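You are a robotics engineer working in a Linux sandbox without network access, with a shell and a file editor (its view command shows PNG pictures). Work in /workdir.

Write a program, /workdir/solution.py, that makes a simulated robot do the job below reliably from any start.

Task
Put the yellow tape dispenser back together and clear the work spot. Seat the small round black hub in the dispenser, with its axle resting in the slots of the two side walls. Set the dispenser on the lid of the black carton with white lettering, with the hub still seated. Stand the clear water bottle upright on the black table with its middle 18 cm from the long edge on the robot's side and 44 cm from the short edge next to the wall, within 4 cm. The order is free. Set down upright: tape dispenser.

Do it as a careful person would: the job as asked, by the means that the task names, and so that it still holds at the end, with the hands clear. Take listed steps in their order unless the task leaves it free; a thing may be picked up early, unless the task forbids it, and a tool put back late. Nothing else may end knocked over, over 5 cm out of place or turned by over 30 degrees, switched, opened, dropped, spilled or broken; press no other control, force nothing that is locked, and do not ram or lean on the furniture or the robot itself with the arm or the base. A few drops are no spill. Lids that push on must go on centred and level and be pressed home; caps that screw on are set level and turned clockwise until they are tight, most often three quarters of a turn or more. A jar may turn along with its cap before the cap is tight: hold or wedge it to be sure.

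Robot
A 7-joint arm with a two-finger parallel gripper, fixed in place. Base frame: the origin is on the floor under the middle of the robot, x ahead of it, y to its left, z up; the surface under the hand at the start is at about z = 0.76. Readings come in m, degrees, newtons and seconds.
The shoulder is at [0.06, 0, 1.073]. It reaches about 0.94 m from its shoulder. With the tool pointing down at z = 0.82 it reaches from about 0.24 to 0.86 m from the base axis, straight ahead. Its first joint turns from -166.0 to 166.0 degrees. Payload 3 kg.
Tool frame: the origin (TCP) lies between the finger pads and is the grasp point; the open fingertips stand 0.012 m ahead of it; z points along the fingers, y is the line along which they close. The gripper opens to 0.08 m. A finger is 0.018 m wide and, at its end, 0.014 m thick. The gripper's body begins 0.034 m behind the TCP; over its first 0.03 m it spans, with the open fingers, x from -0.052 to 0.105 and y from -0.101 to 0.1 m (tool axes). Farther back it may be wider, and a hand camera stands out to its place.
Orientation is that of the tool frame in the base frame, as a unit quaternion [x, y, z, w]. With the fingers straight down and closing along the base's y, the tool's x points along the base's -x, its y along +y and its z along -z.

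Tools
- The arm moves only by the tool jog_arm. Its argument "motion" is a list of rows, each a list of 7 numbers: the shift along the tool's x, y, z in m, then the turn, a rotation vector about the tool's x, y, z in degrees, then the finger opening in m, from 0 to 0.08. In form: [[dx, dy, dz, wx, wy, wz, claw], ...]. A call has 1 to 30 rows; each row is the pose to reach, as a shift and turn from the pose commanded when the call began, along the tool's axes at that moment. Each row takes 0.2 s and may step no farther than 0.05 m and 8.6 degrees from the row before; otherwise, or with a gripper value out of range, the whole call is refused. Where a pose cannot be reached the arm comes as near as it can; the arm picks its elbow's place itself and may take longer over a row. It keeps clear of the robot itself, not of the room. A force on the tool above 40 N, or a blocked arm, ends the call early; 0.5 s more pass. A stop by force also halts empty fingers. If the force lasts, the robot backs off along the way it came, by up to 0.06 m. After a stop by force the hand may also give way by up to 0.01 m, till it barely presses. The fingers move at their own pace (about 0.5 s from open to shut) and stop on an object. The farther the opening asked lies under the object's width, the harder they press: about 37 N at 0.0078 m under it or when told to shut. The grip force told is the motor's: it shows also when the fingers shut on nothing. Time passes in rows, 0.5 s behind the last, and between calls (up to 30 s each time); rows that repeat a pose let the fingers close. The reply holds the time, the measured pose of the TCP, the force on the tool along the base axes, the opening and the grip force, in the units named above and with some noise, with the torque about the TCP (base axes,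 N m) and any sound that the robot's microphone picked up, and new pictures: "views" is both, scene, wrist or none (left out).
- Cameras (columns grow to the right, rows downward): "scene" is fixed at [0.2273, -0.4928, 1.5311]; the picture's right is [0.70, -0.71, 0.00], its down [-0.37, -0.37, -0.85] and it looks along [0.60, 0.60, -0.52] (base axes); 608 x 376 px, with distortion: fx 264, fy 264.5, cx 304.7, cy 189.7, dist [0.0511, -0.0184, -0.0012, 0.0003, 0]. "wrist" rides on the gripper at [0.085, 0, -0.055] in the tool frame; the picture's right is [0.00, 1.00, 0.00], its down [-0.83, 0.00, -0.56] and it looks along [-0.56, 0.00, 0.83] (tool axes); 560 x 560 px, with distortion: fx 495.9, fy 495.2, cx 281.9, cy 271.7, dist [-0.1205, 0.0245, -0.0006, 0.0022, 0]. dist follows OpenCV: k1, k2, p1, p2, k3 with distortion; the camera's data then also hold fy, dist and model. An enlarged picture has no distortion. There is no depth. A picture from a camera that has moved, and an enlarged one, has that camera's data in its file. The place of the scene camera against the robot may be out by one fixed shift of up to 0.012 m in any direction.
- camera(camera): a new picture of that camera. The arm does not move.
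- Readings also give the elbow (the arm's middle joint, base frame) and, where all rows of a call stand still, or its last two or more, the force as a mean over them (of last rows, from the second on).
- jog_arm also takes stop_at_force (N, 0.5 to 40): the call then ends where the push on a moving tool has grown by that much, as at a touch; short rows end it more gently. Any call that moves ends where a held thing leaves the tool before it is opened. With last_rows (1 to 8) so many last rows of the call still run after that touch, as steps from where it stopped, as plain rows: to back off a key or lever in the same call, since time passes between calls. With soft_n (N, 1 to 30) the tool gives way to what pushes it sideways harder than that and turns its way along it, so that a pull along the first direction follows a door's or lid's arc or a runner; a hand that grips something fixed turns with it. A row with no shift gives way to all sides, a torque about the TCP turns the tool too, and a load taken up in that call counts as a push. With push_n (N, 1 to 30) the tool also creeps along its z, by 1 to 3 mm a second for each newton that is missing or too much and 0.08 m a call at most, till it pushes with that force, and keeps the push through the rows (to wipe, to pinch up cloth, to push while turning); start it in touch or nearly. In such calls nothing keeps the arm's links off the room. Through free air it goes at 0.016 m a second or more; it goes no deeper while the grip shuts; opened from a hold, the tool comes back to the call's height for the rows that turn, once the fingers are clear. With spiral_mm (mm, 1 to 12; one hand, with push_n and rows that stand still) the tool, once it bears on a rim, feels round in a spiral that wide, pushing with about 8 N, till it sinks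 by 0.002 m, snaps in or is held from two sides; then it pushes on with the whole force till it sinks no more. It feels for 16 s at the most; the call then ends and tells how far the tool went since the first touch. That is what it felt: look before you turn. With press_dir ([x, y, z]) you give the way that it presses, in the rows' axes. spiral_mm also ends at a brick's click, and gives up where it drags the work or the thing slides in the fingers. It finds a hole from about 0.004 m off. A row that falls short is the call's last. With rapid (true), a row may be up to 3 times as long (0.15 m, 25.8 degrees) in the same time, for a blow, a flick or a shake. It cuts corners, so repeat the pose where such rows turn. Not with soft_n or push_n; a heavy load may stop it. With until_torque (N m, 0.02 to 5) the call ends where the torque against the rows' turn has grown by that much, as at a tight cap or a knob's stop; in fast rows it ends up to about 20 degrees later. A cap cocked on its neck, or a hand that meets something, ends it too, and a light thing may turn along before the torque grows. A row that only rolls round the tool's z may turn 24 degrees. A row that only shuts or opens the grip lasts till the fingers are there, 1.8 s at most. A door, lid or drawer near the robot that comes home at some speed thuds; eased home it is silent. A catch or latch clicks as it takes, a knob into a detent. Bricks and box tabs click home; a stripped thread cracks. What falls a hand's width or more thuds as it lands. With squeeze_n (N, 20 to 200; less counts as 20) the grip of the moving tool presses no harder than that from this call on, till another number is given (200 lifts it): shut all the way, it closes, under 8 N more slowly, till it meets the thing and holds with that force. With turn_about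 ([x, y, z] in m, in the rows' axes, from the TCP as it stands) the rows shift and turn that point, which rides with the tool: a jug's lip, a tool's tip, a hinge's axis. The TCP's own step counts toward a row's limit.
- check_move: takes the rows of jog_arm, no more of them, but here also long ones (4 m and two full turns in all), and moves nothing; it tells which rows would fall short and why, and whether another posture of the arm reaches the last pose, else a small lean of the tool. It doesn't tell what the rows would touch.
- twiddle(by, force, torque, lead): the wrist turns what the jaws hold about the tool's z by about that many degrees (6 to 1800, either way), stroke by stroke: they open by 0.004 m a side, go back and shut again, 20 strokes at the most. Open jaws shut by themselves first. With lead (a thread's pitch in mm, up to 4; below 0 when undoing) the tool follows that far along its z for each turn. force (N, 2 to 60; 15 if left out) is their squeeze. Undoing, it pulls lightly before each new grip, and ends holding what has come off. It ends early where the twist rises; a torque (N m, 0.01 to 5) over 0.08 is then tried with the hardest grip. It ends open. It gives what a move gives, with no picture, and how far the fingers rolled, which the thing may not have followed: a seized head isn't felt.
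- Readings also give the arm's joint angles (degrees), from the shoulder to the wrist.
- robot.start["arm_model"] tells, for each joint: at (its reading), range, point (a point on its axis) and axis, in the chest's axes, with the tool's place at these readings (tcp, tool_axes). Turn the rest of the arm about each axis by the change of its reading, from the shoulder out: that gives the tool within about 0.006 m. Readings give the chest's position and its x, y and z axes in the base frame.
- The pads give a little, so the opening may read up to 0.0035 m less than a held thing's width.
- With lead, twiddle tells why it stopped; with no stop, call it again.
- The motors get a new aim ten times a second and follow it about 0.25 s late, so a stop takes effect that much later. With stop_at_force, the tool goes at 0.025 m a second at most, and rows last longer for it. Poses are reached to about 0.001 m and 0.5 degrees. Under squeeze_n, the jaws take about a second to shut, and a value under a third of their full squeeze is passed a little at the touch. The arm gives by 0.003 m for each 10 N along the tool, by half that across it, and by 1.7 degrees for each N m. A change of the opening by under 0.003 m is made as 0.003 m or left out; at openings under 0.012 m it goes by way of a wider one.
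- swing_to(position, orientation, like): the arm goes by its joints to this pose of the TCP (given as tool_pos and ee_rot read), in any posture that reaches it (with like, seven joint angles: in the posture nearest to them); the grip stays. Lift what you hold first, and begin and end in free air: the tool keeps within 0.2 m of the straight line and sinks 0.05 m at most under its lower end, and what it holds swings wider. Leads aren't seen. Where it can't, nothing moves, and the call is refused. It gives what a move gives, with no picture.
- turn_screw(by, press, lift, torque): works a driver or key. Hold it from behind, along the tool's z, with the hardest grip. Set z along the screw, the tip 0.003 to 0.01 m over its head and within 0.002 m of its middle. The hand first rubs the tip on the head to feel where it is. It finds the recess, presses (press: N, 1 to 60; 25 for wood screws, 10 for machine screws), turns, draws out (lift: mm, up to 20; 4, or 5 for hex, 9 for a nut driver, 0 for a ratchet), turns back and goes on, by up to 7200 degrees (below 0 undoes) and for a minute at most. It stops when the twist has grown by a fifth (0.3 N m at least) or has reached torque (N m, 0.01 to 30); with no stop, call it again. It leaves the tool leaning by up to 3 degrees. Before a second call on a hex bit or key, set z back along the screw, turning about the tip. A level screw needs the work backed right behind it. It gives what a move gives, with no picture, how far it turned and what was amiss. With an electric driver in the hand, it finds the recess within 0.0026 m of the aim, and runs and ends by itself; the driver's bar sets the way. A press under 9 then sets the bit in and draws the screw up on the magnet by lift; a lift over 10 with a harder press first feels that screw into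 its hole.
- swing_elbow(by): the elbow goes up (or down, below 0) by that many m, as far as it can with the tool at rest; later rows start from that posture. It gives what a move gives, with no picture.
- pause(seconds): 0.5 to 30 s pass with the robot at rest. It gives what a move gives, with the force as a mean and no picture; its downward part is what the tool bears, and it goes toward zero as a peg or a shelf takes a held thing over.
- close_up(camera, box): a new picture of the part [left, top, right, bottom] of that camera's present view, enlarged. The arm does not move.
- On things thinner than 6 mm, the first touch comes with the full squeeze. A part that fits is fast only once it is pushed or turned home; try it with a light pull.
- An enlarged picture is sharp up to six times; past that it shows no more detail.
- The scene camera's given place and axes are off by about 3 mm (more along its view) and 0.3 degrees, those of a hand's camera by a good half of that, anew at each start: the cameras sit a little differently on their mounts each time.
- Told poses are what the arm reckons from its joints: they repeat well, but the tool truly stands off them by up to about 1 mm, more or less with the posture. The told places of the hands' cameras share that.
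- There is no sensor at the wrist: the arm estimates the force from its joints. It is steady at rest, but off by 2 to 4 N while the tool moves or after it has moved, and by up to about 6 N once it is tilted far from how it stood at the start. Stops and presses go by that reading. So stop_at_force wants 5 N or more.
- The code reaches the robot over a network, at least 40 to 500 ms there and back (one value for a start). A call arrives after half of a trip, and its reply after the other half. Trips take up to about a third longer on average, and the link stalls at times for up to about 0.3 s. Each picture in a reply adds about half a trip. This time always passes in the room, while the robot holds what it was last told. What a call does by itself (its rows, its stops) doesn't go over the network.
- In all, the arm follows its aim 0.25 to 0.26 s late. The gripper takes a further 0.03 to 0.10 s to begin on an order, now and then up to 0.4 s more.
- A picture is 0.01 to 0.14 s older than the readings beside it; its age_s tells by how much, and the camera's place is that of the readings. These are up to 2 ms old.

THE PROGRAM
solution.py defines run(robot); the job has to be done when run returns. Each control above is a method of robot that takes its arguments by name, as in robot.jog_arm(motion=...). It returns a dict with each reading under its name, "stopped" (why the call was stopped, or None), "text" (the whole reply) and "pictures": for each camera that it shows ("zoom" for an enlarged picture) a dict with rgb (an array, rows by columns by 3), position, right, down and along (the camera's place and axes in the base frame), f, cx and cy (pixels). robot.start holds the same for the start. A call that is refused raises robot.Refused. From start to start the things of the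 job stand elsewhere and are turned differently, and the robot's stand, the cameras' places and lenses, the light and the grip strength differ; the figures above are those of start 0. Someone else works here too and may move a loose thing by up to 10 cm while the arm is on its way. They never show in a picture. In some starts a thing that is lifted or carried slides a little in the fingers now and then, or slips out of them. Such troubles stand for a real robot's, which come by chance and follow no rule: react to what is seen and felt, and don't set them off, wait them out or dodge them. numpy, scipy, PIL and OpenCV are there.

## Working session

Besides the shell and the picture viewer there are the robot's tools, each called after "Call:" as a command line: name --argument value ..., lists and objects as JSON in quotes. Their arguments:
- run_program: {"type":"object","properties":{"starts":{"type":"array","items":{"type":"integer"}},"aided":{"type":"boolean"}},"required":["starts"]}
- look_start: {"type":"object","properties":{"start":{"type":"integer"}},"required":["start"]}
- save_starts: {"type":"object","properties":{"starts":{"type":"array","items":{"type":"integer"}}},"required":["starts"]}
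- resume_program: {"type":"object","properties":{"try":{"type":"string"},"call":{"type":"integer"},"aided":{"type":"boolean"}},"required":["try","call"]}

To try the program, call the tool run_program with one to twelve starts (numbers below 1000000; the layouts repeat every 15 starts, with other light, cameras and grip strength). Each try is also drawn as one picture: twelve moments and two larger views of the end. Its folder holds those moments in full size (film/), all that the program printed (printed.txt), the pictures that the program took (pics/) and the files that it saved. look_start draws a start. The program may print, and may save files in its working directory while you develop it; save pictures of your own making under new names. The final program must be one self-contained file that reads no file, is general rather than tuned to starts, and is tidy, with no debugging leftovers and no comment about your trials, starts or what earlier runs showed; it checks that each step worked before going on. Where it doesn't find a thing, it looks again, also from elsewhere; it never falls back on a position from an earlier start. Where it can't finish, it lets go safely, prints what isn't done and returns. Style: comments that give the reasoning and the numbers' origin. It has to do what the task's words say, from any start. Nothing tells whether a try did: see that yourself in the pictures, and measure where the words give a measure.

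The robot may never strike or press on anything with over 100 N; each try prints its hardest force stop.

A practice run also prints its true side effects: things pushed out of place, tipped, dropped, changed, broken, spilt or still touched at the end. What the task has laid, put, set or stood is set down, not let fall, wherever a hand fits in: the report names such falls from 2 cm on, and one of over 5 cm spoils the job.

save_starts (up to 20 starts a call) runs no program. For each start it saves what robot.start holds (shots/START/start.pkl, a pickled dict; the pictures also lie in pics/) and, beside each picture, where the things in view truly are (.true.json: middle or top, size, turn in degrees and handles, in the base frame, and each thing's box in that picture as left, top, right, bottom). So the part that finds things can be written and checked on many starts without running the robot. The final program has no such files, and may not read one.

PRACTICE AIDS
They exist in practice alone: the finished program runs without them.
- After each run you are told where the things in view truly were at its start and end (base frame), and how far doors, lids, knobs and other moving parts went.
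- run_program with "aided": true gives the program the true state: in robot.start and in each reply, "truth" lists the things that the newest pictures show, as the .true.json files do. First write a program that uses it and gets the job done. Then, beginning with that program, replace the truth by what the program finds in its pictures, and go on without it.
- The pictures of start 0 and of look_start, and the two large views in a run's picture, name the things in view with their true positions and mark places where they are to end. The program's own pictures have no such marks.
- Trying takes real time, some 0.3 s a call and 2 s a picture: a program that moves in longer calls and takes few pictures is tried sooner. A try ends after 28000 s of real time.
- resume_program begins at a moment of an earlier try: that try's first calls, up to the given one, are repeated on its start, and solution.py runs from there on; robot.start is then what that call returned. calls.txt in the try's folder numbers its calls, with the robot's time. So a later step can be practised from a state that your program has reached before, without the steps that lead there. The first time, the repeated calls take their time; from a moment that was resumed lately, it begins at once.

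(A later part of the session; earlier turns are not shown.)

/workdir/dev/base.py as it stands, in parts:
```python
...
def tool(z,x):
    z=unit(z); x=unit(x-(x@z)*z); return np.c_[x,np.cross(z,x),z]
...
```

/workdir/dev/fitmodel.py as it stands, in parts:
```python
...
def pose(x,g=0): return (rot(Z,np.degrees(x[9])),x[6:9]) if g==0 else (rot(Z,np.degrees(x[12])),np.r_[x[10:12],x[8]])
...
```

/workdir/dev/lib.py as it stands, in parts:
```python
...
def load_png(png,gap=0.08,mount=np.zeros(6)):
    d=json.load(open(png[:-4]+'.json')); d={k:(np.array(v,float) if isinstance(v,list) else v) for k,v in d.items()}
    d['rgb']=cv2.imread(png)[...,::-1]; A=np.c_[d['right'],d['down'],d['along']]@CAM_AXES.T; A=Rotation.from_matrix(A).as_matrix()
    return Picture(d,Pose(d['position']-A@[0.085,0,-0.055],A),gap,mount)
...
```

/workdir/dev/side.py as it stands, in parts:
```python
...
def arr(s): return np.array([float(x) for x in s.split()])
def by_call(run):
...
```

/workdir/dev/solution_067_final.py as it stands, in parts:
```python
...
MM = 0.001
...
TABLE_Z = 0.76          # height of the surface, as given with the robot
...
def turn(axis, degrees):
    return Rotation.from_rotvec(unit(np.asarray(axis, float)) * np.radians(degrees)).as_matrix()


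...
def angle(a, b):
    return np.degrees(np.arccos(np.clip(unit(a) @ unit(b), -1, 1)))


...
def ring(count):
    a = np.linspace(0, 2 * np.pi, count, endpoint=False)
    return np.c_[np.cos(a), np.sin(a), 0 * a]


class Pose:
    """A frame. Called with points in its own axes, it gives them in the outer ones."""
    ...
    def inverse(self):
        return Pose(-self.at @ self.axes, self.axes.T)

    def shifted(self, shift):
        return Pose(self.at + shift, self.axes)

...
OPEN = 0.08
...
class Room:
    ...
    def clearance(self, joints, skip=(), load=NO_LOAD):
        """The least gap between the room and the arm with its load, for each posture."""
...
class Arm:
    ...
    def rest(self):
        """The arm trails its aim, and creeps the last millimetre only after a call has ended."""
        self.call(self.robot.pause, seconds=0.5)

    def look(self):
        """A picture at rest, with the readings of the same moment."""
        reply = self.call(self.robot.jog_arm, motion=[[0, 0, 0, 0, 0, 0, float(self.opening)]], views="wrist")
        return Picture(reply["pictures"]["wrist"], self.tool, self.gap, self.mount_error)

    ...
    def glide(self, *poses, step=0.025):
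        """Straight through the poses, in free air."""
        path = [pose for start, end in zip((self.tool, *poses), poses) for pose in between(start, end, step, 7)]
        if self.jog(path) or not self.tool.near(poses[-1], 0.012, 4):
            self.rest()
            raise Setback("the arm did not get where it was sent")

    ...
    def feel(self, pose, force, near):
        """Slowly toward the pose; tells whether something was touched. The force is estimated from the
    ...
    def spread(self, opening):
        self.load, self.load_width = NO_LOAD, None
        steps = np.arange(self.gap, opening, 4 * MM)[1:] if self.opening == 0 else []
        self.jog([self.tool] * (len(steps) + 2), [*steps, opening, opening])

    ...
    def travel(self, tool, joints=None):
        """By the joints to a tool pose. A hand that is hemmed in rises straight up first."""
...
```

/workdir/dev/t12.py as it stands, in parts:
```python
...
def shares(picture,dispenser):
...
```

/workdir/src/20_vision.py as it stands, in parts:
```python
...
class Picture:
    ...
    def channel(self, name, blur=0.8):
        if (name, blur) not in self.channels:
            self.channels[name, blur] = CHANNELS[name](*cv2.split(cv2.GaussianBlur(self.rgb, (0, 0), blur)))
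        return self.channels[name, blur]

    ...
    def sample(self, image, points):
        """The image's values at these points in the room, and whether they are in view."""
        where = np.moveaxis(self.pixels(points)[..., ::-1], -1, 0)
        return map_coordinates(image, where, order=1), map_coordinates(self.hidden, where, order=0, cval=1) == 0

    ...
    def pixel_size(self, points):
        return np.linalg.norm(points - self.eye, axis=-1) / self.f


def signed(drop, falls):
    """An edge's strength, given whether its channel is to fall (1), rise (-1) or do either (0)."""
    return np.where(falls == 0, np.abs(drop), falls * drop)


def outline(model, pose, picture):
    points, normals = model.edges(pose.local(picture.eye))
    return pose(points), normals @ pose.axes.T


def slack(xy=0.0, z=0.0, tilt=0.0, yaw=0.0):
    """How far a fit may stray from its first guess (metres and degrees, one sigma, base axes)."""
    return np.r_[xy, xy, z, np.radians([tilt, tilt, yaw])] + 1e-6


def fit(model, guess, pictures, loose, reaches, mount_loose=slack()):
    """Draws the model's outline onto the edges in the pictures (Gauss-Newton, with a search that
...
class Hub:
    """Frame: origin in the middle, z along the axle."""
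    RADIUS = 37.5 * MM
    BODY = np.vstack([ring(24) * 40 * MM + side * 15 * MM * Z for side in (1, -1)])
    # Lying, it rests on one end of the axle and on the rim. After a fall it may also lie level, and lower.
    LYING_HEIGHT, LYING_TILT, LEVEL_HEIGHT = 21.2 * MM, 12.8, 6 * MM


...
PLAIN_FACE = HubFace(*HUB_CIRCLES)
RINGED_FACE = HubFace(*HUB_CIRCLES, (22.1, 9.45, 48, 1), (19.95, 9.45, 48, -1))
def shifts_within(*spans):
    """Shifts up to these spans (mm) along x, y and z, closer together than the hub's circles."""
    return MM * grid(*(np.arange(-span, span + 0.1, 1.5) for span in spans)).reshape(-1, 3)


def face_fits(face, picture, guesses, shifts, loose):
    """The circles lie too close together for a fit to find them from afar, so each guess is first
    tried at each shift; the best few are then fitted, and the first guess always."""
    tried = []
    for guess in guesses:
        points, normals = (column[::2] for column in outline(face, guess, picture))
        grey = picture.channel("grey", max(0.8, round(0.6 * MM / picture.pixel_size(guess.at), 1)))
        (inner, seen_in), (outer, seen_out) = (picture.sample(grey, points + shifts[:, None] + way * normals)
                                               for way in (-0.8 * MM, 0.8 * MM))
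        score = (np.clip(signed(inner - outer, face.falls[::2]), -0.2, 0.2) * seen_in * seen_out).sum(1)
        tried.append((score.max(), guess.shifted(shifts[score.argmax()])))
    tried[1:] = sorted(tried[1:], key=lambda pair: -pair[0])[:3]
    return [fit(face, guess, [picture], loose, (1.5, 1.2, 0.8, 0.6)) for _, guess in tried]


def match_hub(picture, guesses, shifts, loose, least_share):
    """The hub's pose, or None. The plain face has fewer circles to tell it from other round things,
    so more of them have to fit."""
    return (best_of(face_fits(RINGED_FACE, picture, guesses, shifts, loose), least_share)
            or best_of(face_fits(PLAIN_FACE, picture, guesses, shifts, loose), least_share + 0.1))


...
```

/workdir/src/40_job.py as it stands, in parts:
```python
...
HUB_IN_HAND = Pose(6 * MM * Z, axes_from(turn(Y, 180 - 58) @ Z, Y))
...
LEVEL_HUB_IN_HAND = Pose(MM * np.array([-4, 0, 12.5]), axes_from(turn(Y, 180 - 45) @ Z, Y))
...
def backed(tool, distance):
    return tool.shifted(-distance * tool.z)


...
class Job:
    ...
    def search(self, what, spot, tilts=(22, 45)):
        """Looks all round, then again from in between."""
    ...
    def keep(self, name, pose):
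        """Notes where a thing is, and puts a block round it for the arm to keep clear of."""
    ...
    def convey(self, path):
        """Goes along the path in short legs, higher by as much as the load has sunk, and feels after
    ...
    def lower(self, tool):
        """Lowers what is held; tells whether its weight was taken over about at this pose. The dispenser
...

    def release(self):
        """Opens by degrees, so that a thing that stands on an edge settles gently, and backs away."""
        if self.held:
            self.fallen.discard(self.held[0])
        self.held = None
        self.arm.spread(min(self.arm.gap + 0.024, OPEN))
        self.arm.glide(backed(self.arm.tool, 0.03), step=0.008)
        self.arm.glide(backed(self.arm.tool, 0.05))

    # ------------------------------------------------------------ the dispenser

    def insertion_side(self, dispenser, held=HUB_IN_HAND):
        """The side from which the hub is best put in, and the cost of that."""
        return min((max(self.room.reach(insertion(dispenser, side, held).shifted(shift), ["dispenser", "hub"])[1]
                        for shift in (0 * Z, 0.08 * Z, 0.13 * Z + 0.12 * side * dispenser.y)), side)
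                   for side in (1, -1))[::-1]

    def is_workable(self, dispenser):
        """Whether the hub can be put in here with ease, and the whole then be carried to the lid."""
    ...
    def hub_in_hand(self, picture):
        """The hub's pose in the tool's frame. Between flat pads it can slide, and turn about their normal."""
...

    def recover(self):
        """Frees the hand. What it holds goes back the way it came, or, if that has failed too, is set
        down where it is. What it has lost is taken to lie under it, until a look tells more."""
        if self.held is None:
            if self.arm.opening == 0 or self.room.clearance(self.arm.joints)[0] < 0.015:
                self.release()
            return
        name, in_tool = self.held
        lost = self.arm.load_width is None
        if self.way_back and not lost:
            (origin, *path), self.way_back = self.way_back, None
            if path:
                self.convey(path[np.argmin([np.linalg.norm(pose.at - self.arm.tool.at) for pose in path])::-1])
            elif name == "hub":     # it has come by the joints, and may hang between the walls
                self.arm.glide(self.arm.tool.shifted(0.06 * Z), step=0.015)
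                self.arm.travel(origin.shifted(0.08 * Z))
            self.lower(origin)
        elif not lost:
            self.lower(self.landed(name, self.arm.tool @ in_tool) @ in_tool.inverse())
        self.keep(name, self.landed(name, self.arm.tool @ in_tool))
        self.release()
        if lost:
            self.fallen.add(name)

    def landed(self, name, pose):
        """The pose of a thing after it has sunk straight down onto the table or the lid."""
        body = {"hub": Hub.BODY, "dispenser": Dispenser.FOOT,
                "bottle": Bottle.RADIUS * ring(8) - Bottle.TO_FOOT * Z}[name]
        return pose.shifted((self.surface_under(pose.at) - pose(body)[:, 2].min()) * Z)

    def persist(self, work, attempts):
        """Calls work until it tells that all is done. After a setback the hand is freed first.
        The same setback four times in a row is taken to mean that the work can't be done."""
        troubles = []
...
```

View /workdir/v/t26.png

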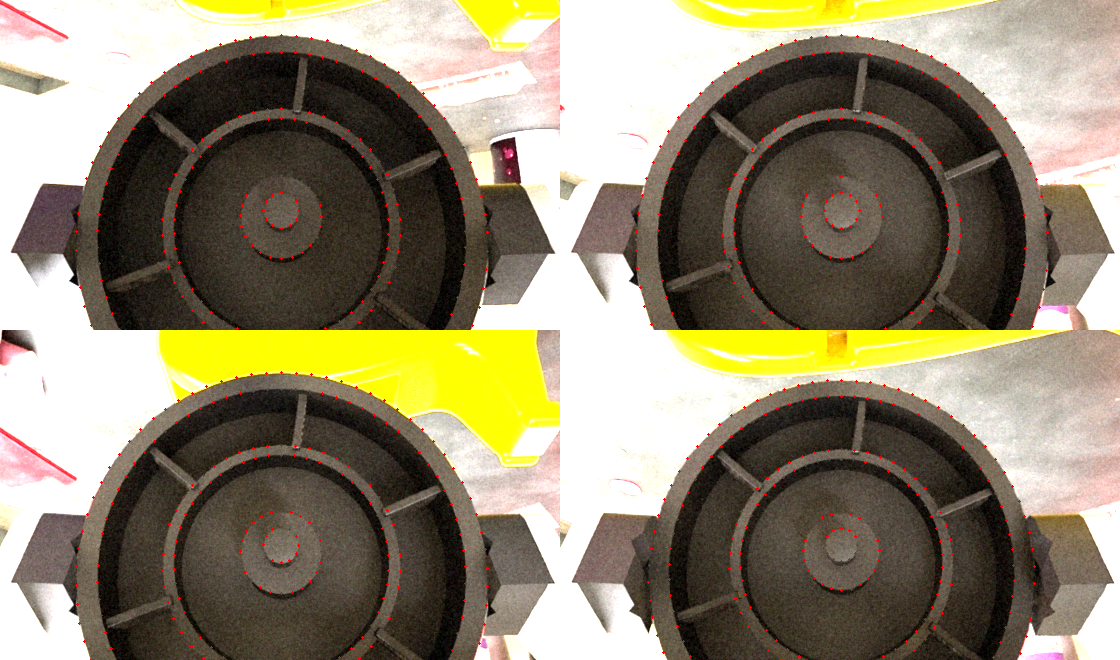

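```bash
cd /workdir; sed -n '248,262p;290,300p;353,360p' runs/069_start152/trace.txt | cut -c1-200; sed -n '110,130p' runs/069_start152/log.txt | cut -c1-200; cat dev/inject.py | head -70; cat dev/mk.sh; cat dev/layout.py
```

```text
247 341.6 p[0.5567, -0.393, 0.9219] r[-0.431, 0.886, 0.074, 0.154] q[-50, 26, 9, 106, 20, 51, -108] gap 0.0733 26.3 F[0.9, 1.1, -1.4] T[-0.02, -0.12, 0.02]
248 343.0 p[0.5566, -0.3927, 0.9823] r[-0.431, 0.886, 0.074, 0.153] q[-50, 21, 8, 104, 20, 58, -106] gap 0.0733 26.0 F[-2.8, 2.5, -4.0] T[-0.13, -0.32, -0.19]
249 345.7 p[0.6469, -0.2173, 1.0303] r[0.191, 0.907, 0.318, 0.197] q[-32, 13, 3, 114, 54, 55, -39] gap 0.0733 25.7 F[0.8, 2.5, -1.1] T[-0.08, -0.17, -0.16]
250 348.4 p[0.678, -0.0661, 1.0855] r[0.666, 0.502, 0.55, -0.052] q[-19, 4, 3, 124, 89, 52, 27] gap 0.0733 25.8 F[-1.2, 2.0, -1.0] T[-0.08, -0.26, -0.32]
251 350.3 p[0.5612, -0.1664, 0.8663] r[0.913, 0.102, 0.396, -0.001] q[-12, 15, -7, 137, 128, 24, 27] gap 0.0733 26.0 F[-1.4, 1.5, -1.3] T[0.06, -0.14, -0.21]
252 351.3 p[0.5615, -0.1665, 0.8179] r[0.913, 0.103, 0.395, 0.0] q[-11, 22, -8, 134, 134, 28, 20] gap 0.0733 25.8 F[-0.9, 2.5, -2.0] T[-0.17, -0.3, -0.19]
253 352.5 p[0.5615, -0.1664, 0.818] r[0.913, 0.103, 0.395, 0.0] q[-11, 22, -8, 134, 134, 28, 20] gap 0.0733 25.7 F[-1.0, 2.4, -2.1] T[-0.16, -0.31, -0.18]
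254 354.6 p[0.5615, -0.1666, 0.803] r[0.912, 0.102, 0.397, 0.0] q[-11, 24, -8, 134, 136, 30, 18] gap 0.0733 25.3 F[-2.6, 0.2, -1.1] T[0.08, -0.27, -0.13]
255 355.7 p[0.5616, -0.1665, 0.8031] r[0.914, 0.103, 0.393, 0.002] q[-11, 24, -8, 133, 136, 29, 18] gap 0.0733 25.0 F[-2.8, 1.5, -1.6] T[0.01, -0.28, -0.31]
256 357.0 p[0.5618, -0.1663, 0.8016] r[0.914, 0.103, 0.393, 0.001] q[-11, 25, -8, 133, 136, 30, 18] gap 0.0733 25.5 F[-1.5, 0.9, -0.5] T[0.04, -0.14, -0.2]
257 358.2 p[0.5617, -0.1665, 0.8019] r[0.913, 0.103, 0.394, 0.001] q[-11, 25, -8, 133, 136, 30, 18] gap 0.0733 25.4 F[-1.6, 0.8, -0.4] T[0.04, -0.13, -0.2]
258 359.8 p[0.5618, -0.1665, 0.802] r[0.913, 0.103, 0.394, 0.001] q[-11, 25, -8, 133, 136, 30, 18] gap 0.0799 0.1 F[-1.8, 0.9, -0.2] T[0.04, -0.15, -0.21]
259 361.3 p[0.5395, -0.1686, 0.8229] r[0.913, 0.103, 0.394, 0.002] q[-12, 19, -9, 138, 134, 29, 19] gap 0.0799 0.0 F[1.3, 0.9, -1.4] T[0.03, -0.05, -0.08]
260 362.3 p[0.5034, -0.1726, 0.8569] r[0.913, 0.103, 0.394, 0.001] q[-13, 10, -9, 145, 129, 28, 22] gap 0.0799 0.1 F[-1.5, -0.7, -3.3] T[0.32, -0.37, -0.02]
261 364.8 p[0.5633, -0.184, 0.9743] r[0.712, 0.597, 0.37, -0.006] q[-16, 3, -12, 135, 65, 46, 22] gap 0.0799 0.0 F[-1.4, 2.4, -3.3] T[0.05, -0.5, -0.19]
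289 413.3 p[0.6136, -0.1943, 0.8077] r[0.0, 0.923, -0.002, -0.385] q[-14, 56, -2, 71, -10, 97, -13] gap 0.0799 0.1 F[0.4, 0.5, -0.9] T[-0.5, -0.04, 0.08]
290 414.1 p[0.6139, -0.1932, 0.8069] r[0.001, 0.925, -0.003, -0.381] q[-14, 56, -2, 72, -10, 96, -13] gap 0.0799 0.1 F[1.6, -0.2, 0.1] T[-0.46, -0.05, 0.13]
291 415.3 p[0.6137, -0.1932, 0.8068] r[0.001, 0.925, -0.003, -0.381] q[-14, 56, -2, 72, -10, 96, -13] gap 0.0799 0.0 F[1.6, -0.2, 0.3] T[-0.47, -0.07, 0.14]
292 416.1 p[0.6135, -0.1939, 0.8073] r[0.0, 0.923, -0.002, -0.385] q[-14, 56, -2, 71, -10, 97, -13] gap 0.0799 0.0 F[1.2, -2.2, -1.1] T[-0.28, -0.09, -0.2]
293 419.6 p[0.5865, -0.1932, 0.7792] r[0.001, 0.923, -0.002, -0.385] q[-14, 54, -2, 80, -10, 90, -12] gap 0.0799 0.1 F[0.4, -0.9, -0.3] T[-0.41, -0.16, 0.01]
294 420.8 p[0.5861, -0.1937, 0.7791] r[0.001, 0.923, -0.002, -0.385] q[-14, 54, -2, 80, -10, 90, -12] gap 0.0799 0.0 F[0.1, -1.2, -0.2] T[-0.33, -0.17, -0.02]
295 425.6 p[0.5862, -0.1936, 0.779] r[0.001, 0.923, -0.002, -0.385] q[-14, 54, -2, 80, -10, 90, -12] gap 0.0 24.5 F[0.0, -1.3, 0.0] T[-0.33, -0.2, -0.02]
296 426.8 p[0.5862, -0.1936, 0.779] r[0.001, 0.923, -0.002, -0.385] q[-14, 54, -2, 80, -10, 90, -12] gap 0.0 24.4 F[0.1, -1.2, -0.1] T[-0.33, -0.19, -0.02]
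297 429.1 p[0.5862, -0.1935, 0.7789] r[0.001, 0.923, -0.002, -0.385] q[-14, 54, -2, 80, -10, 90, -12] gap 0.0241 0.1 F[0.1, -1.1, 0.0] T[-0.35, -0.19, 0.0]
298 430.5 p[0.6069, -0.1939, 0.8002] r[0.001, 0.923, -0.002, -0.385] q[-14, 55, -2, 74, -10, 95, -13] gap 0.0241 0.2 F[0.0, -0.2, 0.2] T[-0.47, -0.2, 0.02]
299 431.6 p[0.6427, -0.1939, 0.8362] r[0.001, 0.923, -0.002, -0.384] q[-13, 60, -2, 59, -9, 105, -14] gap 0.0241 0.0 F[2.6, 0.1, 0.5] T[-0.53, 0.01, 0.06]
352 527.2 p[0.4285, -0.0149, 0.8048] r[0.002, 0.923, -0.003, -0.384] q[-2, 26, 0, 128, -2, 71, 0] gap 0.0799 0.0 F[-0.7, -1.4, -0.3] T[-0.35, -0.14, -0.05]
353 528.0 p[0.4287, -0.0138, 0.8059] r[0.002, 0.923, -0.003, -0.384] q[-2, 26, 0, 128, -2, 71, 0] gap 0.0799 0.0 F[-1.2, -1.1, 0.8] T[-0.38, -0.29, 0.01]
354 531.5 p[0.3998, -0.0142, 0.7778] r[0.002, 0.923, -0.003, -0.384] q[-2, 27, 0, 133, -2, 65, 0] gap 0.0799 0.1 F[2.1, 0.7, 0.6] T[-0.51, 0.04, 0.03]
355 532.7 p[0.4, -0.0143, 0.7778] r[0.002, 0.923, -0.003, -0.384] q[-2, 27, 0, 133, -2, 65, 0] gap 0.0799 0.1 F[2.4, 0.0, 0.4] T[-0.48, 0.09, 0.0]
356 537.5 p[0.4002, -0.0144, 0.7778] r[0.001, 0.922, -0.003, -0.387] q[-2, 27, 0, 133, -2, 66, 0] gap 0.0 30.0 F[0.0, -0.2, -0.7] T[-0.48, -0.12, 0.07]
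357 538.7 p[0.4002, -0.0144, 0.7778] r[0.001, 0.922, -0.003, -0.387] q[-2, 27, 0, 133, -2, 66, 0] gap 0.0 29.5 F[0.0, 0.0, -0.8] T[-0.49, -0.11, 0.08]
358 540.9 p[0.4003, -0.0144, 0.7778] r[0.001, 0.922, -0.003, -0.387] q[-2, 27, 0, 133, -2, 66, 0] gap 0.0241 0.0 F[-0.1, 0.0, -0.8] T[-0.49, -0.12, 0.08]
359 542.4 p[0.4223, -0.0145, 0.7992] r[0.001, 0.922, -0.003, -0.387] q[-2, 26, 0, 129, -2, 70, 0] gap 0.0241 0.1 F[0.1, -1.5, -1.2] T[-0.35, -0.02, -0.14]
[ 538.7 #357] !! SETBACK the fingers closed to 0 mm
[ 538.7 #357] > recover
[ 543.5 #360]   recover None  
[ 547.1 #362]   find_dispenser [ 533.5 -368.2  760.2] az143.1 zt0.0@37   shares[1.0, 1.0, 0.32, 0.54, 0.08]
[ 574.2 #374]   find_hub_in_dispenser None   shares[0.03, 0.0, 0.15, 0.05, 0.03, 0.03]
[ 810.6 #496] !! SETBACK the hub is not to be seen shares[0.21, 0.18, 0.22, 0.23, 0.25, 0.21]
[ 810.6 #496] > recover
[ 810.6 #496]   recover None  
[ 814.7 #498]   find_dispenser [ 533.9 -367.5  760.1] az143.1 zt0.0@-4   shares[1.0, 1.0, 0.54, 0.29, 0.09]
[ 843.0 #511]   find_hub_in_dispenser None   shares[0.03, 0.0, 0.15, 0.06, 0.09, 0.03]
[1077.3 #626] !! SETBACK the hub is not to be seen shares[0.11, 0.14, 0.18, 0.19, 0.16, 0.17]
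[1077.3 #626] > recover
[1077.3 #626]   recover None  
[1082.6 #628]   find_dispenser [ 533.5 -367.8  760.3] az143.1 zt0.0@101   shares[1.0, 1.0, 0.68, 0.67, 0.1]
[1110.1 #641]   find_hub_in_dispenser None   shares[0.07, 0.0, 0.11, 0.04, 0.06, 0.07]
[1130.7 #651] Traceback (most recent call last):
  File "solution.py", line 1738, in _jobrun
    try: _run(self)
         ~~~~^^^^^^
  File "solution.py", line 1666, in run
    dispenser_done = self.persist(self.work_on_dispenser, 14)
_DISP={0:(.795,-.095),1:(.843,.099),2:(.948,-.049),3:(.648,-.637),4:(.891,-.069),5:(.876,.024),6:(.873,.135),7:(.894,.193),8:(.85,.151),9:(.909,-.08),10:(.896,.192),11:(.521,-.618),12:(.898,-.059),13:(.843,.169),14:(.877,.022)}
def _layout(robot):
    c=[t for t in robot.start['truth'] if t['name']=='tape dispenser'][0]['centre']
    h=[t for t in robot.start['truth'] if t['name']=='tape hub'][0]['centre']
    k=min(_DISP,key=lambda k:np.linalg.norm(np.subtract(_DISP[k],c[:2])))
    return k
def hub_trouble(job,tilt,drop,shift=(0,0,0)):
    take=job.take_hub; done=[]
    def take_hub(grip):
        take(grip)
        if done: return
        done.append(1); arm=job.arm; at=job.way_back[0].at+shift
        if tilt is None: arm.glide(arm.tool.shifted((drop-0.08)*Z))
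        else:
            best=None
            for az in range(0,360,20):
                axle=heading(az); hub=Pose(np.r_[at[:2],TABLE_Z+0.0375+drop],turn(np.cross(axle,Z),tilt)@axes_from(axle,np.cross(axle,Z)))
                tool=hub@Pose(HUB_IN_HAND.at,axes_from(HUB_IN_HAND.z,Y)).inverse(); c=job.room.reach(tool)[1]
                if best is None or c<best[0]: best=c,tool
            arm.travel(best[1].shifted(0.08*Z)); arm.glide(best[1],step=0.01)
        arm.rest(); _p('INJECT hub',tilt,drop); arm.load,arm.load_width=NO_LOAD,None; arm.jog([arm.tool]*4,[0.08]*4); arm.rest()
        if drop<0.03: arm.glide(backed(arm.tool,0.07))
        raise Setback('injected')
    job.take_hub=take_hub
def bottle_trouble(job,tilt,az,share):
    convey=job.convey; done=[]
    def c(path):
        if done or job.held[0]!='bottle': return convey(path)
        done.append(1); arm=job.arm; convey(path[:max(1,int(len(path)*share))])
        cap=arm.tool@job.held[1]; foot=Pose(cap(-Bottle.TO_FOOT*Z))
        tool=foot.shifted(-0.015*Z*(tilt>0))@Pose(np.zeros(3),turn(np.cross(Z,heading(az)),tilt))@foot.inverse()@arm.tool
        arm.glide(tool); arm.rest(); _p('INJECT bottle',tilt,az); arm.load,arm.load_width=NO_LOAD,None; arm.jog([arm.tool]*4,[0.08]*4); arm.rest(); arm.glide(backed(arm.tool,0.07))
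        raise Setback('injected')
    job.convey=c
def run(robot):
    job=Job(robot); k=_layout(robot); _p('layout',k)
    H={0:(0,0.002),1:(-25,0.004),2:(25,0.004),4:(None,0.06),6:(None,0.14),7:(0,0.05),8:(-15,0.03),9:(0,0.002)}
    B={0:(25,-90,1),1:(25,0,1),2:(25,-135,0.5),4:(0,0,0.5),6:(25,180,0.6),7:(25,-60,0.4),8:(25,45,0.9),9:(25,-100,0.1)}
    hub_trouble(job,*H[k]); bottle_trouble(job,*B[k]); job.run()
#!/bin/bash
# dev/mk.sh < snippet : debug build plus an own run()
cd /workdir; cat src/*.py dev/debug.py - > solution.py; python3 -m py_compile solution.py
_DISP={0:(.795,-.095),1:(.843,.099),2:(.948,-.049),3:(.648,-.637),4:(.891,-.069),5:(.876,.024),6:(.873,.135),7:(.894,.193),8:(.85,.151),9:(.909,-.08),10:(.896,.192),11:(.521,-.618),12:(.898,-.059),13:(.843,.169),14:(.877,.022)}
def _layout(robot):
    c=[t for t in robot.start['truth'] if t['name']=='tape dispenser'][0]['centre']
    h=[t for t in robot.start['truth'] if t['name']=='tape hub'][0]['centre']
    k=min(_DISP,key=lambda k:np.linalg.norm(np.subtract(_DISP[k],c[:2])))
    return k
```

```bash
cd /workdir; for s in 144 145 146 150 151 153; do echo == $s; grep -E "> (bring|take|seat|move|right)|SETBACK|find_(hub|dispenser|bottle) |sunk|sound" runs/069_start$s/log.txt | cut -c1-110; done
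```

```text
== 144
[  38.8 #24]   find_hub [ 564.9 -167.6  781.3] az0.0 zt12.5@33   shares[0.65, 0.94, 0.95, 0.93]
[  61.7 #36]   find_dispenser [907.1 -82.5 760.3] az-108.8 zt0.0@12   shares[0.96, 0.49, 0.34, 0.96, 0.24]
[  66.5 #39]   find_hub [ 564.1 -165.8  781.2] az-1.4 zt13.1@29   shares[0.69, 0.94, 0.96, 0.94]
[  66.5 #39] > bring_to_work_spot
[  89.7 #54] !! SETBACK what was held has slipped out of the fingers
[ 100.2 #60]   find_dispenser [916.5 -85.  760.7] az-110.7 zt0.0@-62   shares[0.93, 0.29, 0.93, 0.46, 0.18]
[ 105.0 #63]   find_hub [ 564.  -166.2  781.2] az0.1 zt13.3@30   shares[0.71, 0.95, 0.94, 0.95]
[ 105.0 #63] > bring_to_work_spot
[ 169.4 #107]   find_dispenser [ 532.8 -371.4  760.2] az140.8 zt0.0@12   shares[1.0, 1.0, 0.5, 0.37, 0.08]
[ 172.2 #109]   find_hub [ 564.2 -166.   781.2] az-0.7 zt13.2@30   shares[0.71, 0.95, 0.94, 0.94]
[ 172.2 #109] > take_hub
[ 199.7 #128] > seat_hub
[ 228.6 #143]   find_dispenser [ 532.6 -371.4  760.4] az140.8 zt0.0@7   shares[1.0, 0.46, 0.96, 0.08, 0.37]
[ 239.8 #148] > bring_to_lid
[ 280.1 #175]    sunk 4.7 z [0.69  0.349 1.125]
[ 297.1 #185]   find_dispenser [ 719.6  442.9 1034.4] az179.1 zt0.0@13   shares[0.84, 0.44, 0.11, 0.24, 0.16]
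[ 302.2 #189]   find_bottle [721.8 259.3 992. ] az0.0 zt0.0@143   shares[1.0]
[ 302.2 #189] > move_bottle
[ 331.4 #210] !! SETBACK what was held has slipped out of the fingers
[ 339.2 #215]   find_bottle [631.  214.1 992. ] az-0.0 zt0.0@87   shares[1.0, 0.06, 0.0, 0.0]
[ 339.2 #215] > move_bottle
[ 384.1 #244]   find_bottle [402.6 103.7 991.9] az0.0 zt0.0@117   shares[0.94]
[ 388.9 #247]   find_dispenser [ 719.2  443.3 1034.2] az179.1 zt0.0@-60   shares[0.92, 0.39, 0.92, 0.11]
[ 398.6 #253]   find_bottle [402.4 104.  991.9] az0.0 zt0.0@127   shares[0.98]
== 145
[  35.6 #22]   find_hub [ 565.2 -115.8  781.1] az-1.4 zt13.9@27   shares[0.72, 0.9, 0.9, 0.9]
[  57.9 #34]   find_dispenser [895.7 191.9 759.8] az25.5 zt0.0@37   shares[0.93, 0.56, 0.3, 0.23, 0.1]
[  62.7 #37]   find_hub [ 564.4 -114.6  781.1] az-0.6 zt13.4@29   shares[0.66, 0.91, 0.9, 0.91]
[  62.7 #37] > bring_to_work_spot
[  87.1 #56] !! SETBACK what was held has slipped out of the fingers
[  95.1 #61]   find_dispenser [896.2 188.5 758.6] az25.9 zt0.0@-52   shares[0.88, 0.5, 0.88, 0.4]
[  99.3 #63]   find_hub [ 564.3 -114.6  781.1] az-0.7 zt13.4@29   shares[0.71, 0.92, 0.91, 0.92]
[  99.3 #63] > bring_to_work_spot
[ 123.9 #82] !! SETBACK what was held has slipped out of the fingers
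[ 133.7 #89]   find_dispenser [897.1 187.7 759. ] az25.1 zt0.0@-0   shares[0.96, 0.39, 0.86, 0.21, 0.21]
[ 136.6 #91]   find_hub [ 564.3 -114.5  781.2] az0.2 zt13.3@28   shares[0.7, 0.92, 0.91, 0.92]
[ 136.6 #91] > bring_to_work_spot
[ 166.4 #112] !! SETBACK what was held has slipped out of the fingers
[ 177.2 #119]   find_dispenser [878.7 100.9 759.7] az35.6 zt0.0@-4   shares[0.11, 1.0, 0.28, 1.0, 0.45, 0.09]
[ 181.4 #122]   find_hub [ 564.4 -114.5  781.1] az-0.6 zt13.4@29   shares[0.71, 0.91, 0.9, 0.91]
[ 181.4 #122] > bring_to_work_spot
[ 212.6 #145]    sunk 3.4 z [ 0.721 -0.2    0.873]
[ 233.6 #157]   find_dispenser [ 555.7 -334.6  760.2] az146.0 zt0.0@156   shares[1.0, 0.68, 1.0, 0.41, 0.14]
[ 236.2 #159]   find_hub [ 564.6 -114.6  781.1] az-0.6 zt13.4@28   shares[0.68, 0.91, 0.91, 0.91]
[ 236.2 #159] > take_hub
[ 261.8 #178] > seat_hub
[ 293.1 #196]   find_dispenser [ 555.4 -335.5  760.2] az145.1 zt0.0@166   shares[1.0, 0.62, 1.0]
[ 304.0 #202] > bring_to_lid
[ 335.4 #224]    sunk 4.1 z [ 0.591 -0.089  1.003]
[ 339.6 #226]    sunk 10.0 z [0.628 0.104 1.128]
[ 362.9 #240]   find_dispenser [ 707.5  496.4 1033.4] az-135.0 zt0.0@-39   shares[0.92, 0.42, 0.18]
[ 369.5 #244]   find_bottle [721.9 310.7 992.1] az0.0 zt0.0@-160   shares[0.87, 0.12, 0.0, 0.0]
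[ 369.5 #244] > move_bottle
[ 414.7 #276]   find_bottle [402.3 154.7 992.1] az0.0 zt0.0@125   shares[1.0]
== 146
[  39.9 #26]   find_hub [ 390.7 -481.3  781.3] az0.6 zt12.2@-12   shares[0.74, 0.97, 0.96, 0.96]
[  61.4 #37]   find_dispenser [ 521.5 -618.1  760.4] az-33.2 zt0.0@-109   shares[0.96, 0.41, 0.19, 0.11, 0.22]
[  63.7 #39]   find_hub [ 389.3 -480.8  781.1] az0.0 zt13.2@-16   shares[0.74, 0.96, 0.96, 0.96]
[  63.7 #39] > bring_to_work_spot
[  88.6 #59] !! SETBACK what was held has slipped out of the fingers
[  97.7 #66]   find_dispenser [ 529.6 -599.4  760.4] az-25.3 zt0.0@-94   shares[0.98, 0.13, 0.94, 0.34, 0.94, 
[ 100.0 #68]   find_hub [ 389.2 -481.2  781.2] az-0.0 zt13.0@-15   shares[0.74, 0.97, 0.97, 0.97]
[ 100.0 #68] > bring_to_work_spot
[ 130.0 #90] !! SETBACK what was held has slipped out of the fingers
[ 141.7 #96]   find_dispenser [ 191.7 -589.7  759.8] az100.3 zt0.0@142   shares[1.0, 0.53, 1.0, 0.4, 0.09]
[ 145.7 #98]   find_hub [ 389.6 -480.7  781.2] az0.1 zt12.9@-17   shares[0.66, 0.95, 0.95, 0.95]
[ 145.7 #98] > take_hub
[ 169.4 #116] > seat_hub
[ 202.9 #137]   find_dispenser [ 191.5 -589.7  760.2] az100.3 zt0.0@161   shares[1.0, 0.47, 1.0, 0.1]
[ 214.9 #143] > bring_to_lid
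[ 274.0 #182]   find_dispenser [ 881.3 -190.  1033.9] az134.9 zt0.0@-145   shares[0.9, 0.4, 0.9, 0.09, 0.09]
[ 281.4 #186]   find_bottle [ 801.7 -291.1  992.1] az-0.0 zt0.0@169   shares[0.96, 0.04, 0.0, 0.0]
[ 281.4 #186] > move_bottle
[ 331.0 #220]   find_bottle [ 463.8 -177.5  992. ] az0.0 zt0.0@57   shares[0.94, 0.0]
== 150
[  46.0 #27]   find_hub [564.6 -66.2 781.2] az0.1 zt13.1@31   shares[0.48, 0.55, 0.66, 0.88, 0.88, 0.89]
[  68.7 #38]   find_dispenser [795.  -95.4 760.2] az81.1 zt0.0@144   shares[0.96, 0.24, 0.96, 0.51, 0.22]
[  71.5 #40]   find_hub [565.1 -65.6 781.2] az-1.4 zt13.3@30   shares[0.3, 0.92, 0.92, 0.92]
[  71.5 #40] > take_hub
[  92.2 #53] > seat_hub
[ 117.6 #67]   find_dispenser [795.1 -95.4 760.2] az80.7 zt0.0@147   shares[0.28, 0.88, 0.19, 0.88, 0.22]
[ 126.8 #72] > bring_to_lid
[ 150.1 #87] !! SETBACK what was held has slipped out of the fingers
[ 158.2 #92]   find_dispenser [793.  -87.4 760.5] az83.6 zt0.0@-168   shares[0.16, 0.88, 0.12, 0.88, 0.19]
[ 167.7 #97] > bring_to_lid
[ 200.4 #119]    sunk 5.3 z [0.737 0.254 1.127]
[ 220.6 #131]   find_dispenser [ 707.5  488.3 1034.6] az-179.8 zt0.0@-141   shares[0.83, 0.44, 0.13, 0.26, 0.1
[ 225.8 #135]   find_bottle [722.8 359.7 992. ] az-0.0 zt0.0@127   shares[0.87, 0.1, 0.0, 0.33]
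[ 225.8 #135] > move_bottle
[ 275.4 #167]   find_bottle [403.1 200.2 992.1] az-0.0 zt0.0@137   shares[0.96]
== 151
[  35.9 #22]   find_hub [ 565.4 -114.7  781.3] az-1.4 zt12.4@32   shares[0.69, 0.92, 0.93, 0.92]
[  57.0 #33]   find_dispenser [841.8  98.3 760. ] az-173.3 zt0.0@-77   shares[0.55, 0.91, 0.38, 0.67, 0.09]
[  60.0 #35]   find_hub [ 564.9 -115.3  781.1] az-0.6 zt13.3@29   shares[0.7, 0.94, 0.93, 0.93]
[  60.0 #35] > bring_to_work_spot
[  91.0 #56]    sunk 6.3 z [ 0.624 -0.268  0.862]
[  92.9 #57]    sunk 12.5 z [ 0.541 -0.325  0.868]
[ 110.8 #67]   find_dispenser [ 556.7 -335.9  760. ] az145.9 zt0.0@-177   shares[1.0, 0.69, 1.0, 0.68, 0.09]
[ 113.3 #69]   find_hub [ 565.2 -114.9  781.1] az-0.6 zt13.4@29   shares[0.71, 0.97, 0.95, 0.96]
[ 113.3 #69] > take_hub
[ 138.6 #88] > seat_hub
[ 172.4 #109]   find_dispenser [ 555.8 -337.6  760.3] az144.7 zt0.0@175   shares[1.0, 1.0, 0.62]
[ 184.6 #115] > bring_to_lid
[ 213.9 #136]    sunk 4.4 z [ 0.575 -0.187  0.942]
[ 216.2 #137]    sunk 8.4 z [ 0.592 -0.091  1.007]
[ 216.2 #137] !! SETBACK the dispenser slides in the fingers
[ 219.4 #139]    sunk 15.6 z [ 0.567 -0.237  0.92 ]
[ 237.6 #150]   find_dispenser [ 555.2 -339.   760.1] az144.8 zt0.0@-78   shares[1.0, 1.0, 0.37, 0.48]
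[ 248.1 #155] > bring_to_lid
[ 274.1 #174] !! SETBACK what was held has slipped out of the fingers
[ 285.9 #180]   find_dispenser [ 553.9 -338.7  760.1] az145.1 zt0.0@35   shares[1.0, 0.46, 1.0, 0.11, 0.39]
[ 297.9 #186] > bring_to_lid
[ 330.3 #207]    sunk 6.3 z [0.628 0.102 1.125]
[ 354.4 #221]   find_dispenser [ 705.7  494.9 1034.4] az-134.8 zt0.0@-10   shares[0.88, 0.4, 0.09, 0.13, 0.12]
[ 362.0 #225]   find_bottle [722.3 310.3 991.9] az0.0 zt0.0@6   shares[1.0, 0.06, 0.0, 0.02]
[ 362.0 #225] > move_bottle
[ 405.7 #257]   find_bottle [399.5 152.7 992. ] az-0.0 zt0.0@150   shares[0.98]
== 153
[  43.8 #25]   find_hub [ 353.6 -446.6  781.1] az0.7 zt13.2@-14   shares[0.71, 0.93, 0.92, 0.92]
[  66.8 #36]   find_dispenser [ 647.4 -637.4  759.5] az-148.5 zt0.0@172   shares[0.96, 0.49, 0.96, 0.18, 0.96]
[  69.9 #38]   find_hub [ 353.2 -445.8  781.1] az0.8 zt13.1@-15   shares[0.71, 0.92, 0.93, 0.92]
[  69.9 #38] > bring_to_work_spot
[ 136.3 #79]   find_dispenser [ 182.5 -588.3  760.3] az102.0 zt0.0@121   shares[1.0, 0.68, 0.34, 0.38, 0.09]
[ 139.3 #81]   find_hub [ 353.3 -445.3  781.1] az0.8 zt13.1@-14   shares[0.7, 0.94, 0.95, 0.93]
[ 139.3 #81] > take_hub
[ 168.3 #100] > seat_hub
[ 205.2 #121]   find_dispenser [ 182.5 -588.   760.4] az102.0 zt0.0@91   shares[0.98, 0.7, 0.98]
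[ 217.7 #127] > bring_to_lid
[ 258.0 #150]    sunk 6.3 z [ 0.717 -0.225  1.127]
[ 261.2 #152]    sunk 11.6 z [ 0.883 -0.116  1.134]
[ 280.9 #162]   find_dispenser [ 887.1 -115.3 1034.3] az180.0 zt0.0@104   shares[0.92, 0.41, 0.16]
[ 287.7 #166]   find_bottle [ 765.4 -255.7  992. ] az0.0 zt0.0@-49   shares[0.98, 0.12, 0.0, 0.06]
[ 287.7 #166] > move_bottle
[ 315.1 #184]    sunk 18.1 z [ 0.765 -0.254  1.019]
[ 315.1 #184] !! SETBACK the bottle slides in the fingers
[ 315.7 #185] !! SETBACK what was held has slipped out of the fingers
[ 324.2 #190]   find_bottle [ 765.3 -255.1  992. ] az0.0 zt0.0@-152   shares[1.0, 0.06, 0.0, 0.02]
[ 324.2 #190] > move_bottle
[ 372.8 #222]   find_bottle [ 430.6 -139.2  992. ] az-0.0 zt0.0@63   shares[0.96]
[ 377.1 #225]   find_dispenser [ 886.4 -114.8 1034.3] az179.9 zt0.0@-162   shares[0.85, 0.42, 0.08, 0.09, 0.17
[ 388.6 #232]   find_bottle [ 430.5 -139.3  992. ] az-0.0 zt0.0@82   shares[0.96]
```

```bash
cd /workdir; cp -r src src_bak_069; python3 - <<'EOF'
p='src/20_vision.py'
s=open(p).read()
old=s[s.index("def face_fits("):s.index("def match_hub(")]
new='''def face_fits(face, picture, guesses, shifts, loose):
    """The circles lie too close together for a fit to find them from afar, so each guess is first
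    tried at each shift, and then fitted from the best of them."""
    for guess in guesses:
        points, normals = (column[::2] for column in outline(face, guess, picture))
        grey = picture.channel("grey", max(0.8, round(0.6 * MM / picture.pixel_size(guess.at), 1)))
        (inner, seen_in), (outer, seen_out) = (picture.sample(grey, points + shifts[:, None] + way * normals)
                                               for way in (-0.8 * MM, 0.8 * MM))
        score = (np.clip(signed(inner - outer, face.falls[::2]), -0.2, 0.2) * seen_in * seen_out).sum(1)
        yield fit(face, guess.shifted(shifts[score.argmax()]), [picture], loose, (1.5, 1.2, 0.8, 0.6))


'''
s=s.replace(old,new)
old='''    BODY = np.vstack([ring(24) * 40 * MM + side * 15 * MM * Z for side in (1, -1)])
'''
new='''    # Rims and the axle's ends, with 2 mm to spare.
    BODY = MM * np.vstack([ring(24) * r + side * z * Z for r, z in ((40, 15), (3, 23.5)) for side in (1, -1)])
'''
assert old in s
s=s.replace(old,new)
open(p,'w').write(s)

p='src/40_job.py'
s=open(p).read()
old=s[s.index("    def release(self):"):s.index("    # ------------------------------------------------------------ the dispenser\n")]
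new='''    def release(self):
        """Opens by degrees, so that a thing that stands on an edge settles gently, and backs away. Empty
        fingers may have shut inside the dispenser's well and would wedge there, so they open only afterward."""
        if self.held:
            self.fallen.discard(self.held[0])
        self.held = None
        empty = self.arm.gap < 8 * MM       # as far as they can open in the well
        self.arm.spread(0 if empty else min(self.arm.gap + 0.024, OPEN))
        self.arm.glide(backed(self.arm.tool, 0.03), step=0.008)
        self.arm.glide(backed(self.arm.tool, 0.05))
        if empty:
            self.arm.spread(OPEN)

'''
s=s.replace(old,new)
old=s[s.index("    def recover(self):"):s.index("    def landed(self")]
new='''    def recover(self):
        """Frees the hand. What it has lost is taken to lie under it, until a look tells more."""
        if self.held is None:
            if self.arm.opening == 0 or self.room.clearance(self.arm.joints)[0] < 0.015:
                self.release()
            return
        lost = self.arm.load_width is None
        self.arm.rest() if lost else self.put_back()
        name, in_tool = self.held
        self.keep(name, self.landed(name, self.arm.tool @ in_tool))
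        self.release()
        if lost:
            self.fallen.add(name)

    def put_back(self):
        """What is held goes back the way it came or, if that has failed too, is lowered where it is.
        The hub is too light to be felt landing, so on the table it is set down by sight."""
        name, in_tool = self.held
        if not self.way_back:
            goal = self.landed(name, self.arm.tool @ in_tool) @ in_tool.inverse()
            return self.arm.feel(goal, 6, near=0.01) if name == "hub" else self.lower(goal)
        (origin, *path), self.way_back = self.way_back, None
        if path:
            self.convey(path[np.argmin([np.linalg.norm(pose.at - self.arm.tool.at) for pose in path])::-1])
        elif name == "hub":     # it has come by the joints, and may hang between the walls
            self.arm.glide(self.arm.tool.shifted(0.06 * Z), step=0.015)
            self.arm.travel(origin.shifted(0.08 * Z))
            if self.hub.at[2] < TABLE_Z + 0.05:
                self.hub_in_hand(self.arm.look())
                return self.put_back()
        return self.lower(origin)

'''
s=s.replace(old,new)
open(p,'w').write(s)
EOF
grep -n "face_fits" src/*.py; cd dev; cat t23.py | head -40; cat > t27.py <<'EOF'
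# in-hand fits on all recorded pictures: old result (log) against new
from side import *
from multiprocessing import Pool
D=[]
for run in sorted(glob.glob('/workdir/runs/0[4-9][0-9]_start*')):
    if not os.path.exists(run+'/log.txt'): continue
    L=open(run+'/log.txt').read(); m=re.search(r'end mount \[(.*?)\] \[(.*?)\]',L)
    if not m or '> survey' not in L: continue
    pics=by_call(run); mount=np.r_[arr(m[1])*1e-3,np.radians(arr(m[2]))]
    for l in L.splitlines():
        m=re.match(r'\[.*#(\d+)\]\s+hub_in_hand \[(.*?)\] az(\S+) zt([\d.]+)@\S+\s+shares(.*)',l)
        if m and int(m[1]) in pics: D.append((pics[int(m[1])],mount,arr(m[2]),float(m[4]),max(eval(m[5])[-4:])))
def one(d):
    p=load_png(d[0],0.0737,d[1]); last=HUB_IN_HAND if d[3]<130 else LEVEL_HUB_IN_HAND
    guesses=[p.tool@Pose(last.at,turn(Y,a)@last.axes) for a in range(-20,21,5)]
    sh=shifts_within(21,0,21)@p.tool.axes.T; t=time.time()
    R=[max(face_fits(f,p,guesses,sh,slack(5*MM,5*MM,4,4)),key=lambda r:r[1]) for f in (RINGED_FACE,PLAIN_FACE)]
    return d[0][14:],d[3],d[4],[(round(angle((p.tool.inverse()@r[0]).z,Z),1),round(r[1],2)) for r in R],time.time()-t
with Pool(4) as P: R=P.map(one,D)
print(len(R),np.mean([r[4] for r in R]))
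for r in R:
    if abs(r[1]-r[3][0][0])>1 or r[3][0][1]<0.92 or r[2]<0.9: print(r[0],r[1],r[2],[(float(a),float(b)) for a,b in r[3]])
EOF
OMP_NUM_THREADS=1 python3 t27.py; OMP_NUM_THREADS=1 python3 t19.py | tail -16
```

```text
src/20_vision.py:285:def face_fits(face, picture, guesses, shifts, loose):
src/20_vision.py:300:    return (best_of(face_fits(RINGED_FACE, picture, guesses, shifts, loose), least_share)
src/20_vision.py:301:            or best_of(face_fits(PLAIN_FACE, picture, guesses, shifts, loose), least_share + 0.1))
src/20_vision.py:356:            for hub, share, _ in face_fits(face, picture, guesses, shifts @ dispenser.axes.T, slack(MM, MM, 2, 2))
from lib import *
import re
CASES=[('066_start8',210,294,(0.815,-0.067)),('066_start8',304,414,(0.682,-0.234)),('066_start4',172,336,(0.888,0.209)),('066_start6',235,520,(0.351,-0.268)),
 ('066_start6',170,192,(0.597,-0.278)),('066_start3',176,197,(0.283,-0.577)),('065_start124',300,356,(0.599,-0.279)),('066_start11',172,200,(0.481,-0.505))]
def flat_set():
    out=[]
    for r,a,b,xy in CASES:
        log=open(f'/workdir/runs/{r}/log.txt').read()
        m=re.search(r'end mount \[(.*?)\] \[(.*?)\]',log); mount=np.r_[np.array(m.group(1).split(),float)*MM,np.radians(np.array(m.group(2).split(),float))]
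        for f in sorted(glob.glob(f'/workdir/runs/{r}/pics/*_wrist.png')):
            n=int(os.path.basename(f)[:3])
            if n<a: continue
            p=load_png(f,mount=mount); P=np.r_[xy,0.78]
            if p.sample(p.channel('light'),P[None])[1][0] and np.linalg.norm(p.eye-P)<0.42 and angle(p.camera.z,-Z)<55: out.append((f,mount,P))
    return out
if __name__=='__main__':
    ims=[]
    for f,mount,P in flat_set():
        p=load_png(f,mount=mount); D=dark_discs([p],P,0.2,1)[:3]; k=[i for i,d in enumerate(D) if np.linalg.norm((d-P)[:2])<0.045]
        if not k: continue
        d=D[k[0]]; res=[]
        for face in (RINGED_FACE,PLAIN_FACE):
            for G in ([Pose(np.r_[d[:2],TABLE_Z+Hub.LYING_HEIGHT],turn(heading(a),Hub.LYING_TILT)) for a in range(0,360,30)],[Pose(np.r_[d[:2],TABLE_Z+Hub.LEVEL_HEIGHT])]):
                res.append(max(face_fits(face,p,G,shifts_within(18,18,0),slack(xy=0.01,z=0.3*MM,tilt=5)),key=lambda r:r[1]))
        print(f[14:],k[0],round(np.linalg.norm(p.eye-P),2),round(angle(P-p.eye,-Z)),[round(float(r[1]),2) for r in res],'off',((res[3][0].at-d)[:2]*1e3).round(),show(spot_lying_hub(p,d)))
        u,v=p.pixels(res[3][0].at).astype(int); im=np.pad(draw(p,PLAIN_FACE,res[3][0],gain=2.0,reach=0.6),((100,100),(100,100),(0,0)))[v:v+200,u:u+200]; ims.append(cv2.resize(im,(400,400)))
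    mont(ims[:12],'../v/m.png',4,400)
62 1.1515770035405313
065_start124/pics/373_wrist.png 138.6 0.81 [(138.1, 0.8), (139.4, 0.98)]
066_start8/pics/510_wrist.png 147.4 0.93 [(146.0, 0.93), (148.1, 0.9)]
069_start152/pics/145_wrist.png 108.4 0.72 [(118.0, 0.98), (118.0, 1.0)]
043_114/147 FOUND seen 92 freeseat1.00 free1.00 [-33.  -0.  74.] [-33.3  -0.4
048_124/251 FOUND seen 92 freeseat1.00 free1.00 [-32.   0.  74.] [-32.4  -0. 
[1.0, 1.0, 1.0, 1.0, 1.0, 1.0, 1.0, 1.0, 1.0, 1.0, 1.0, 1.0, 1.0, 1.0, 1.0, 1.0, 1.0, 1.0, 1.0, 1.0]
042_95/098 none free0.22 None
042_95/102 none free0.00 None
042_95/105 none free0.11 None
042_95/109 none free0.11 None
047_121/135 none free0.11 EMPTY
047_121/138 none free0.11 EMPTY
047_121/142 none free0.00 EMPTY
047_121/153 none free0.22 EMPTY
047_121/157 none free0.11 EMPTY
047_121/160 none free0.00 EMPTY
047_121/171 none free0.22 EMPTY
047_121/174 none free0.11 EMPTY
047_121/178 none free0.00 EMPTY
```

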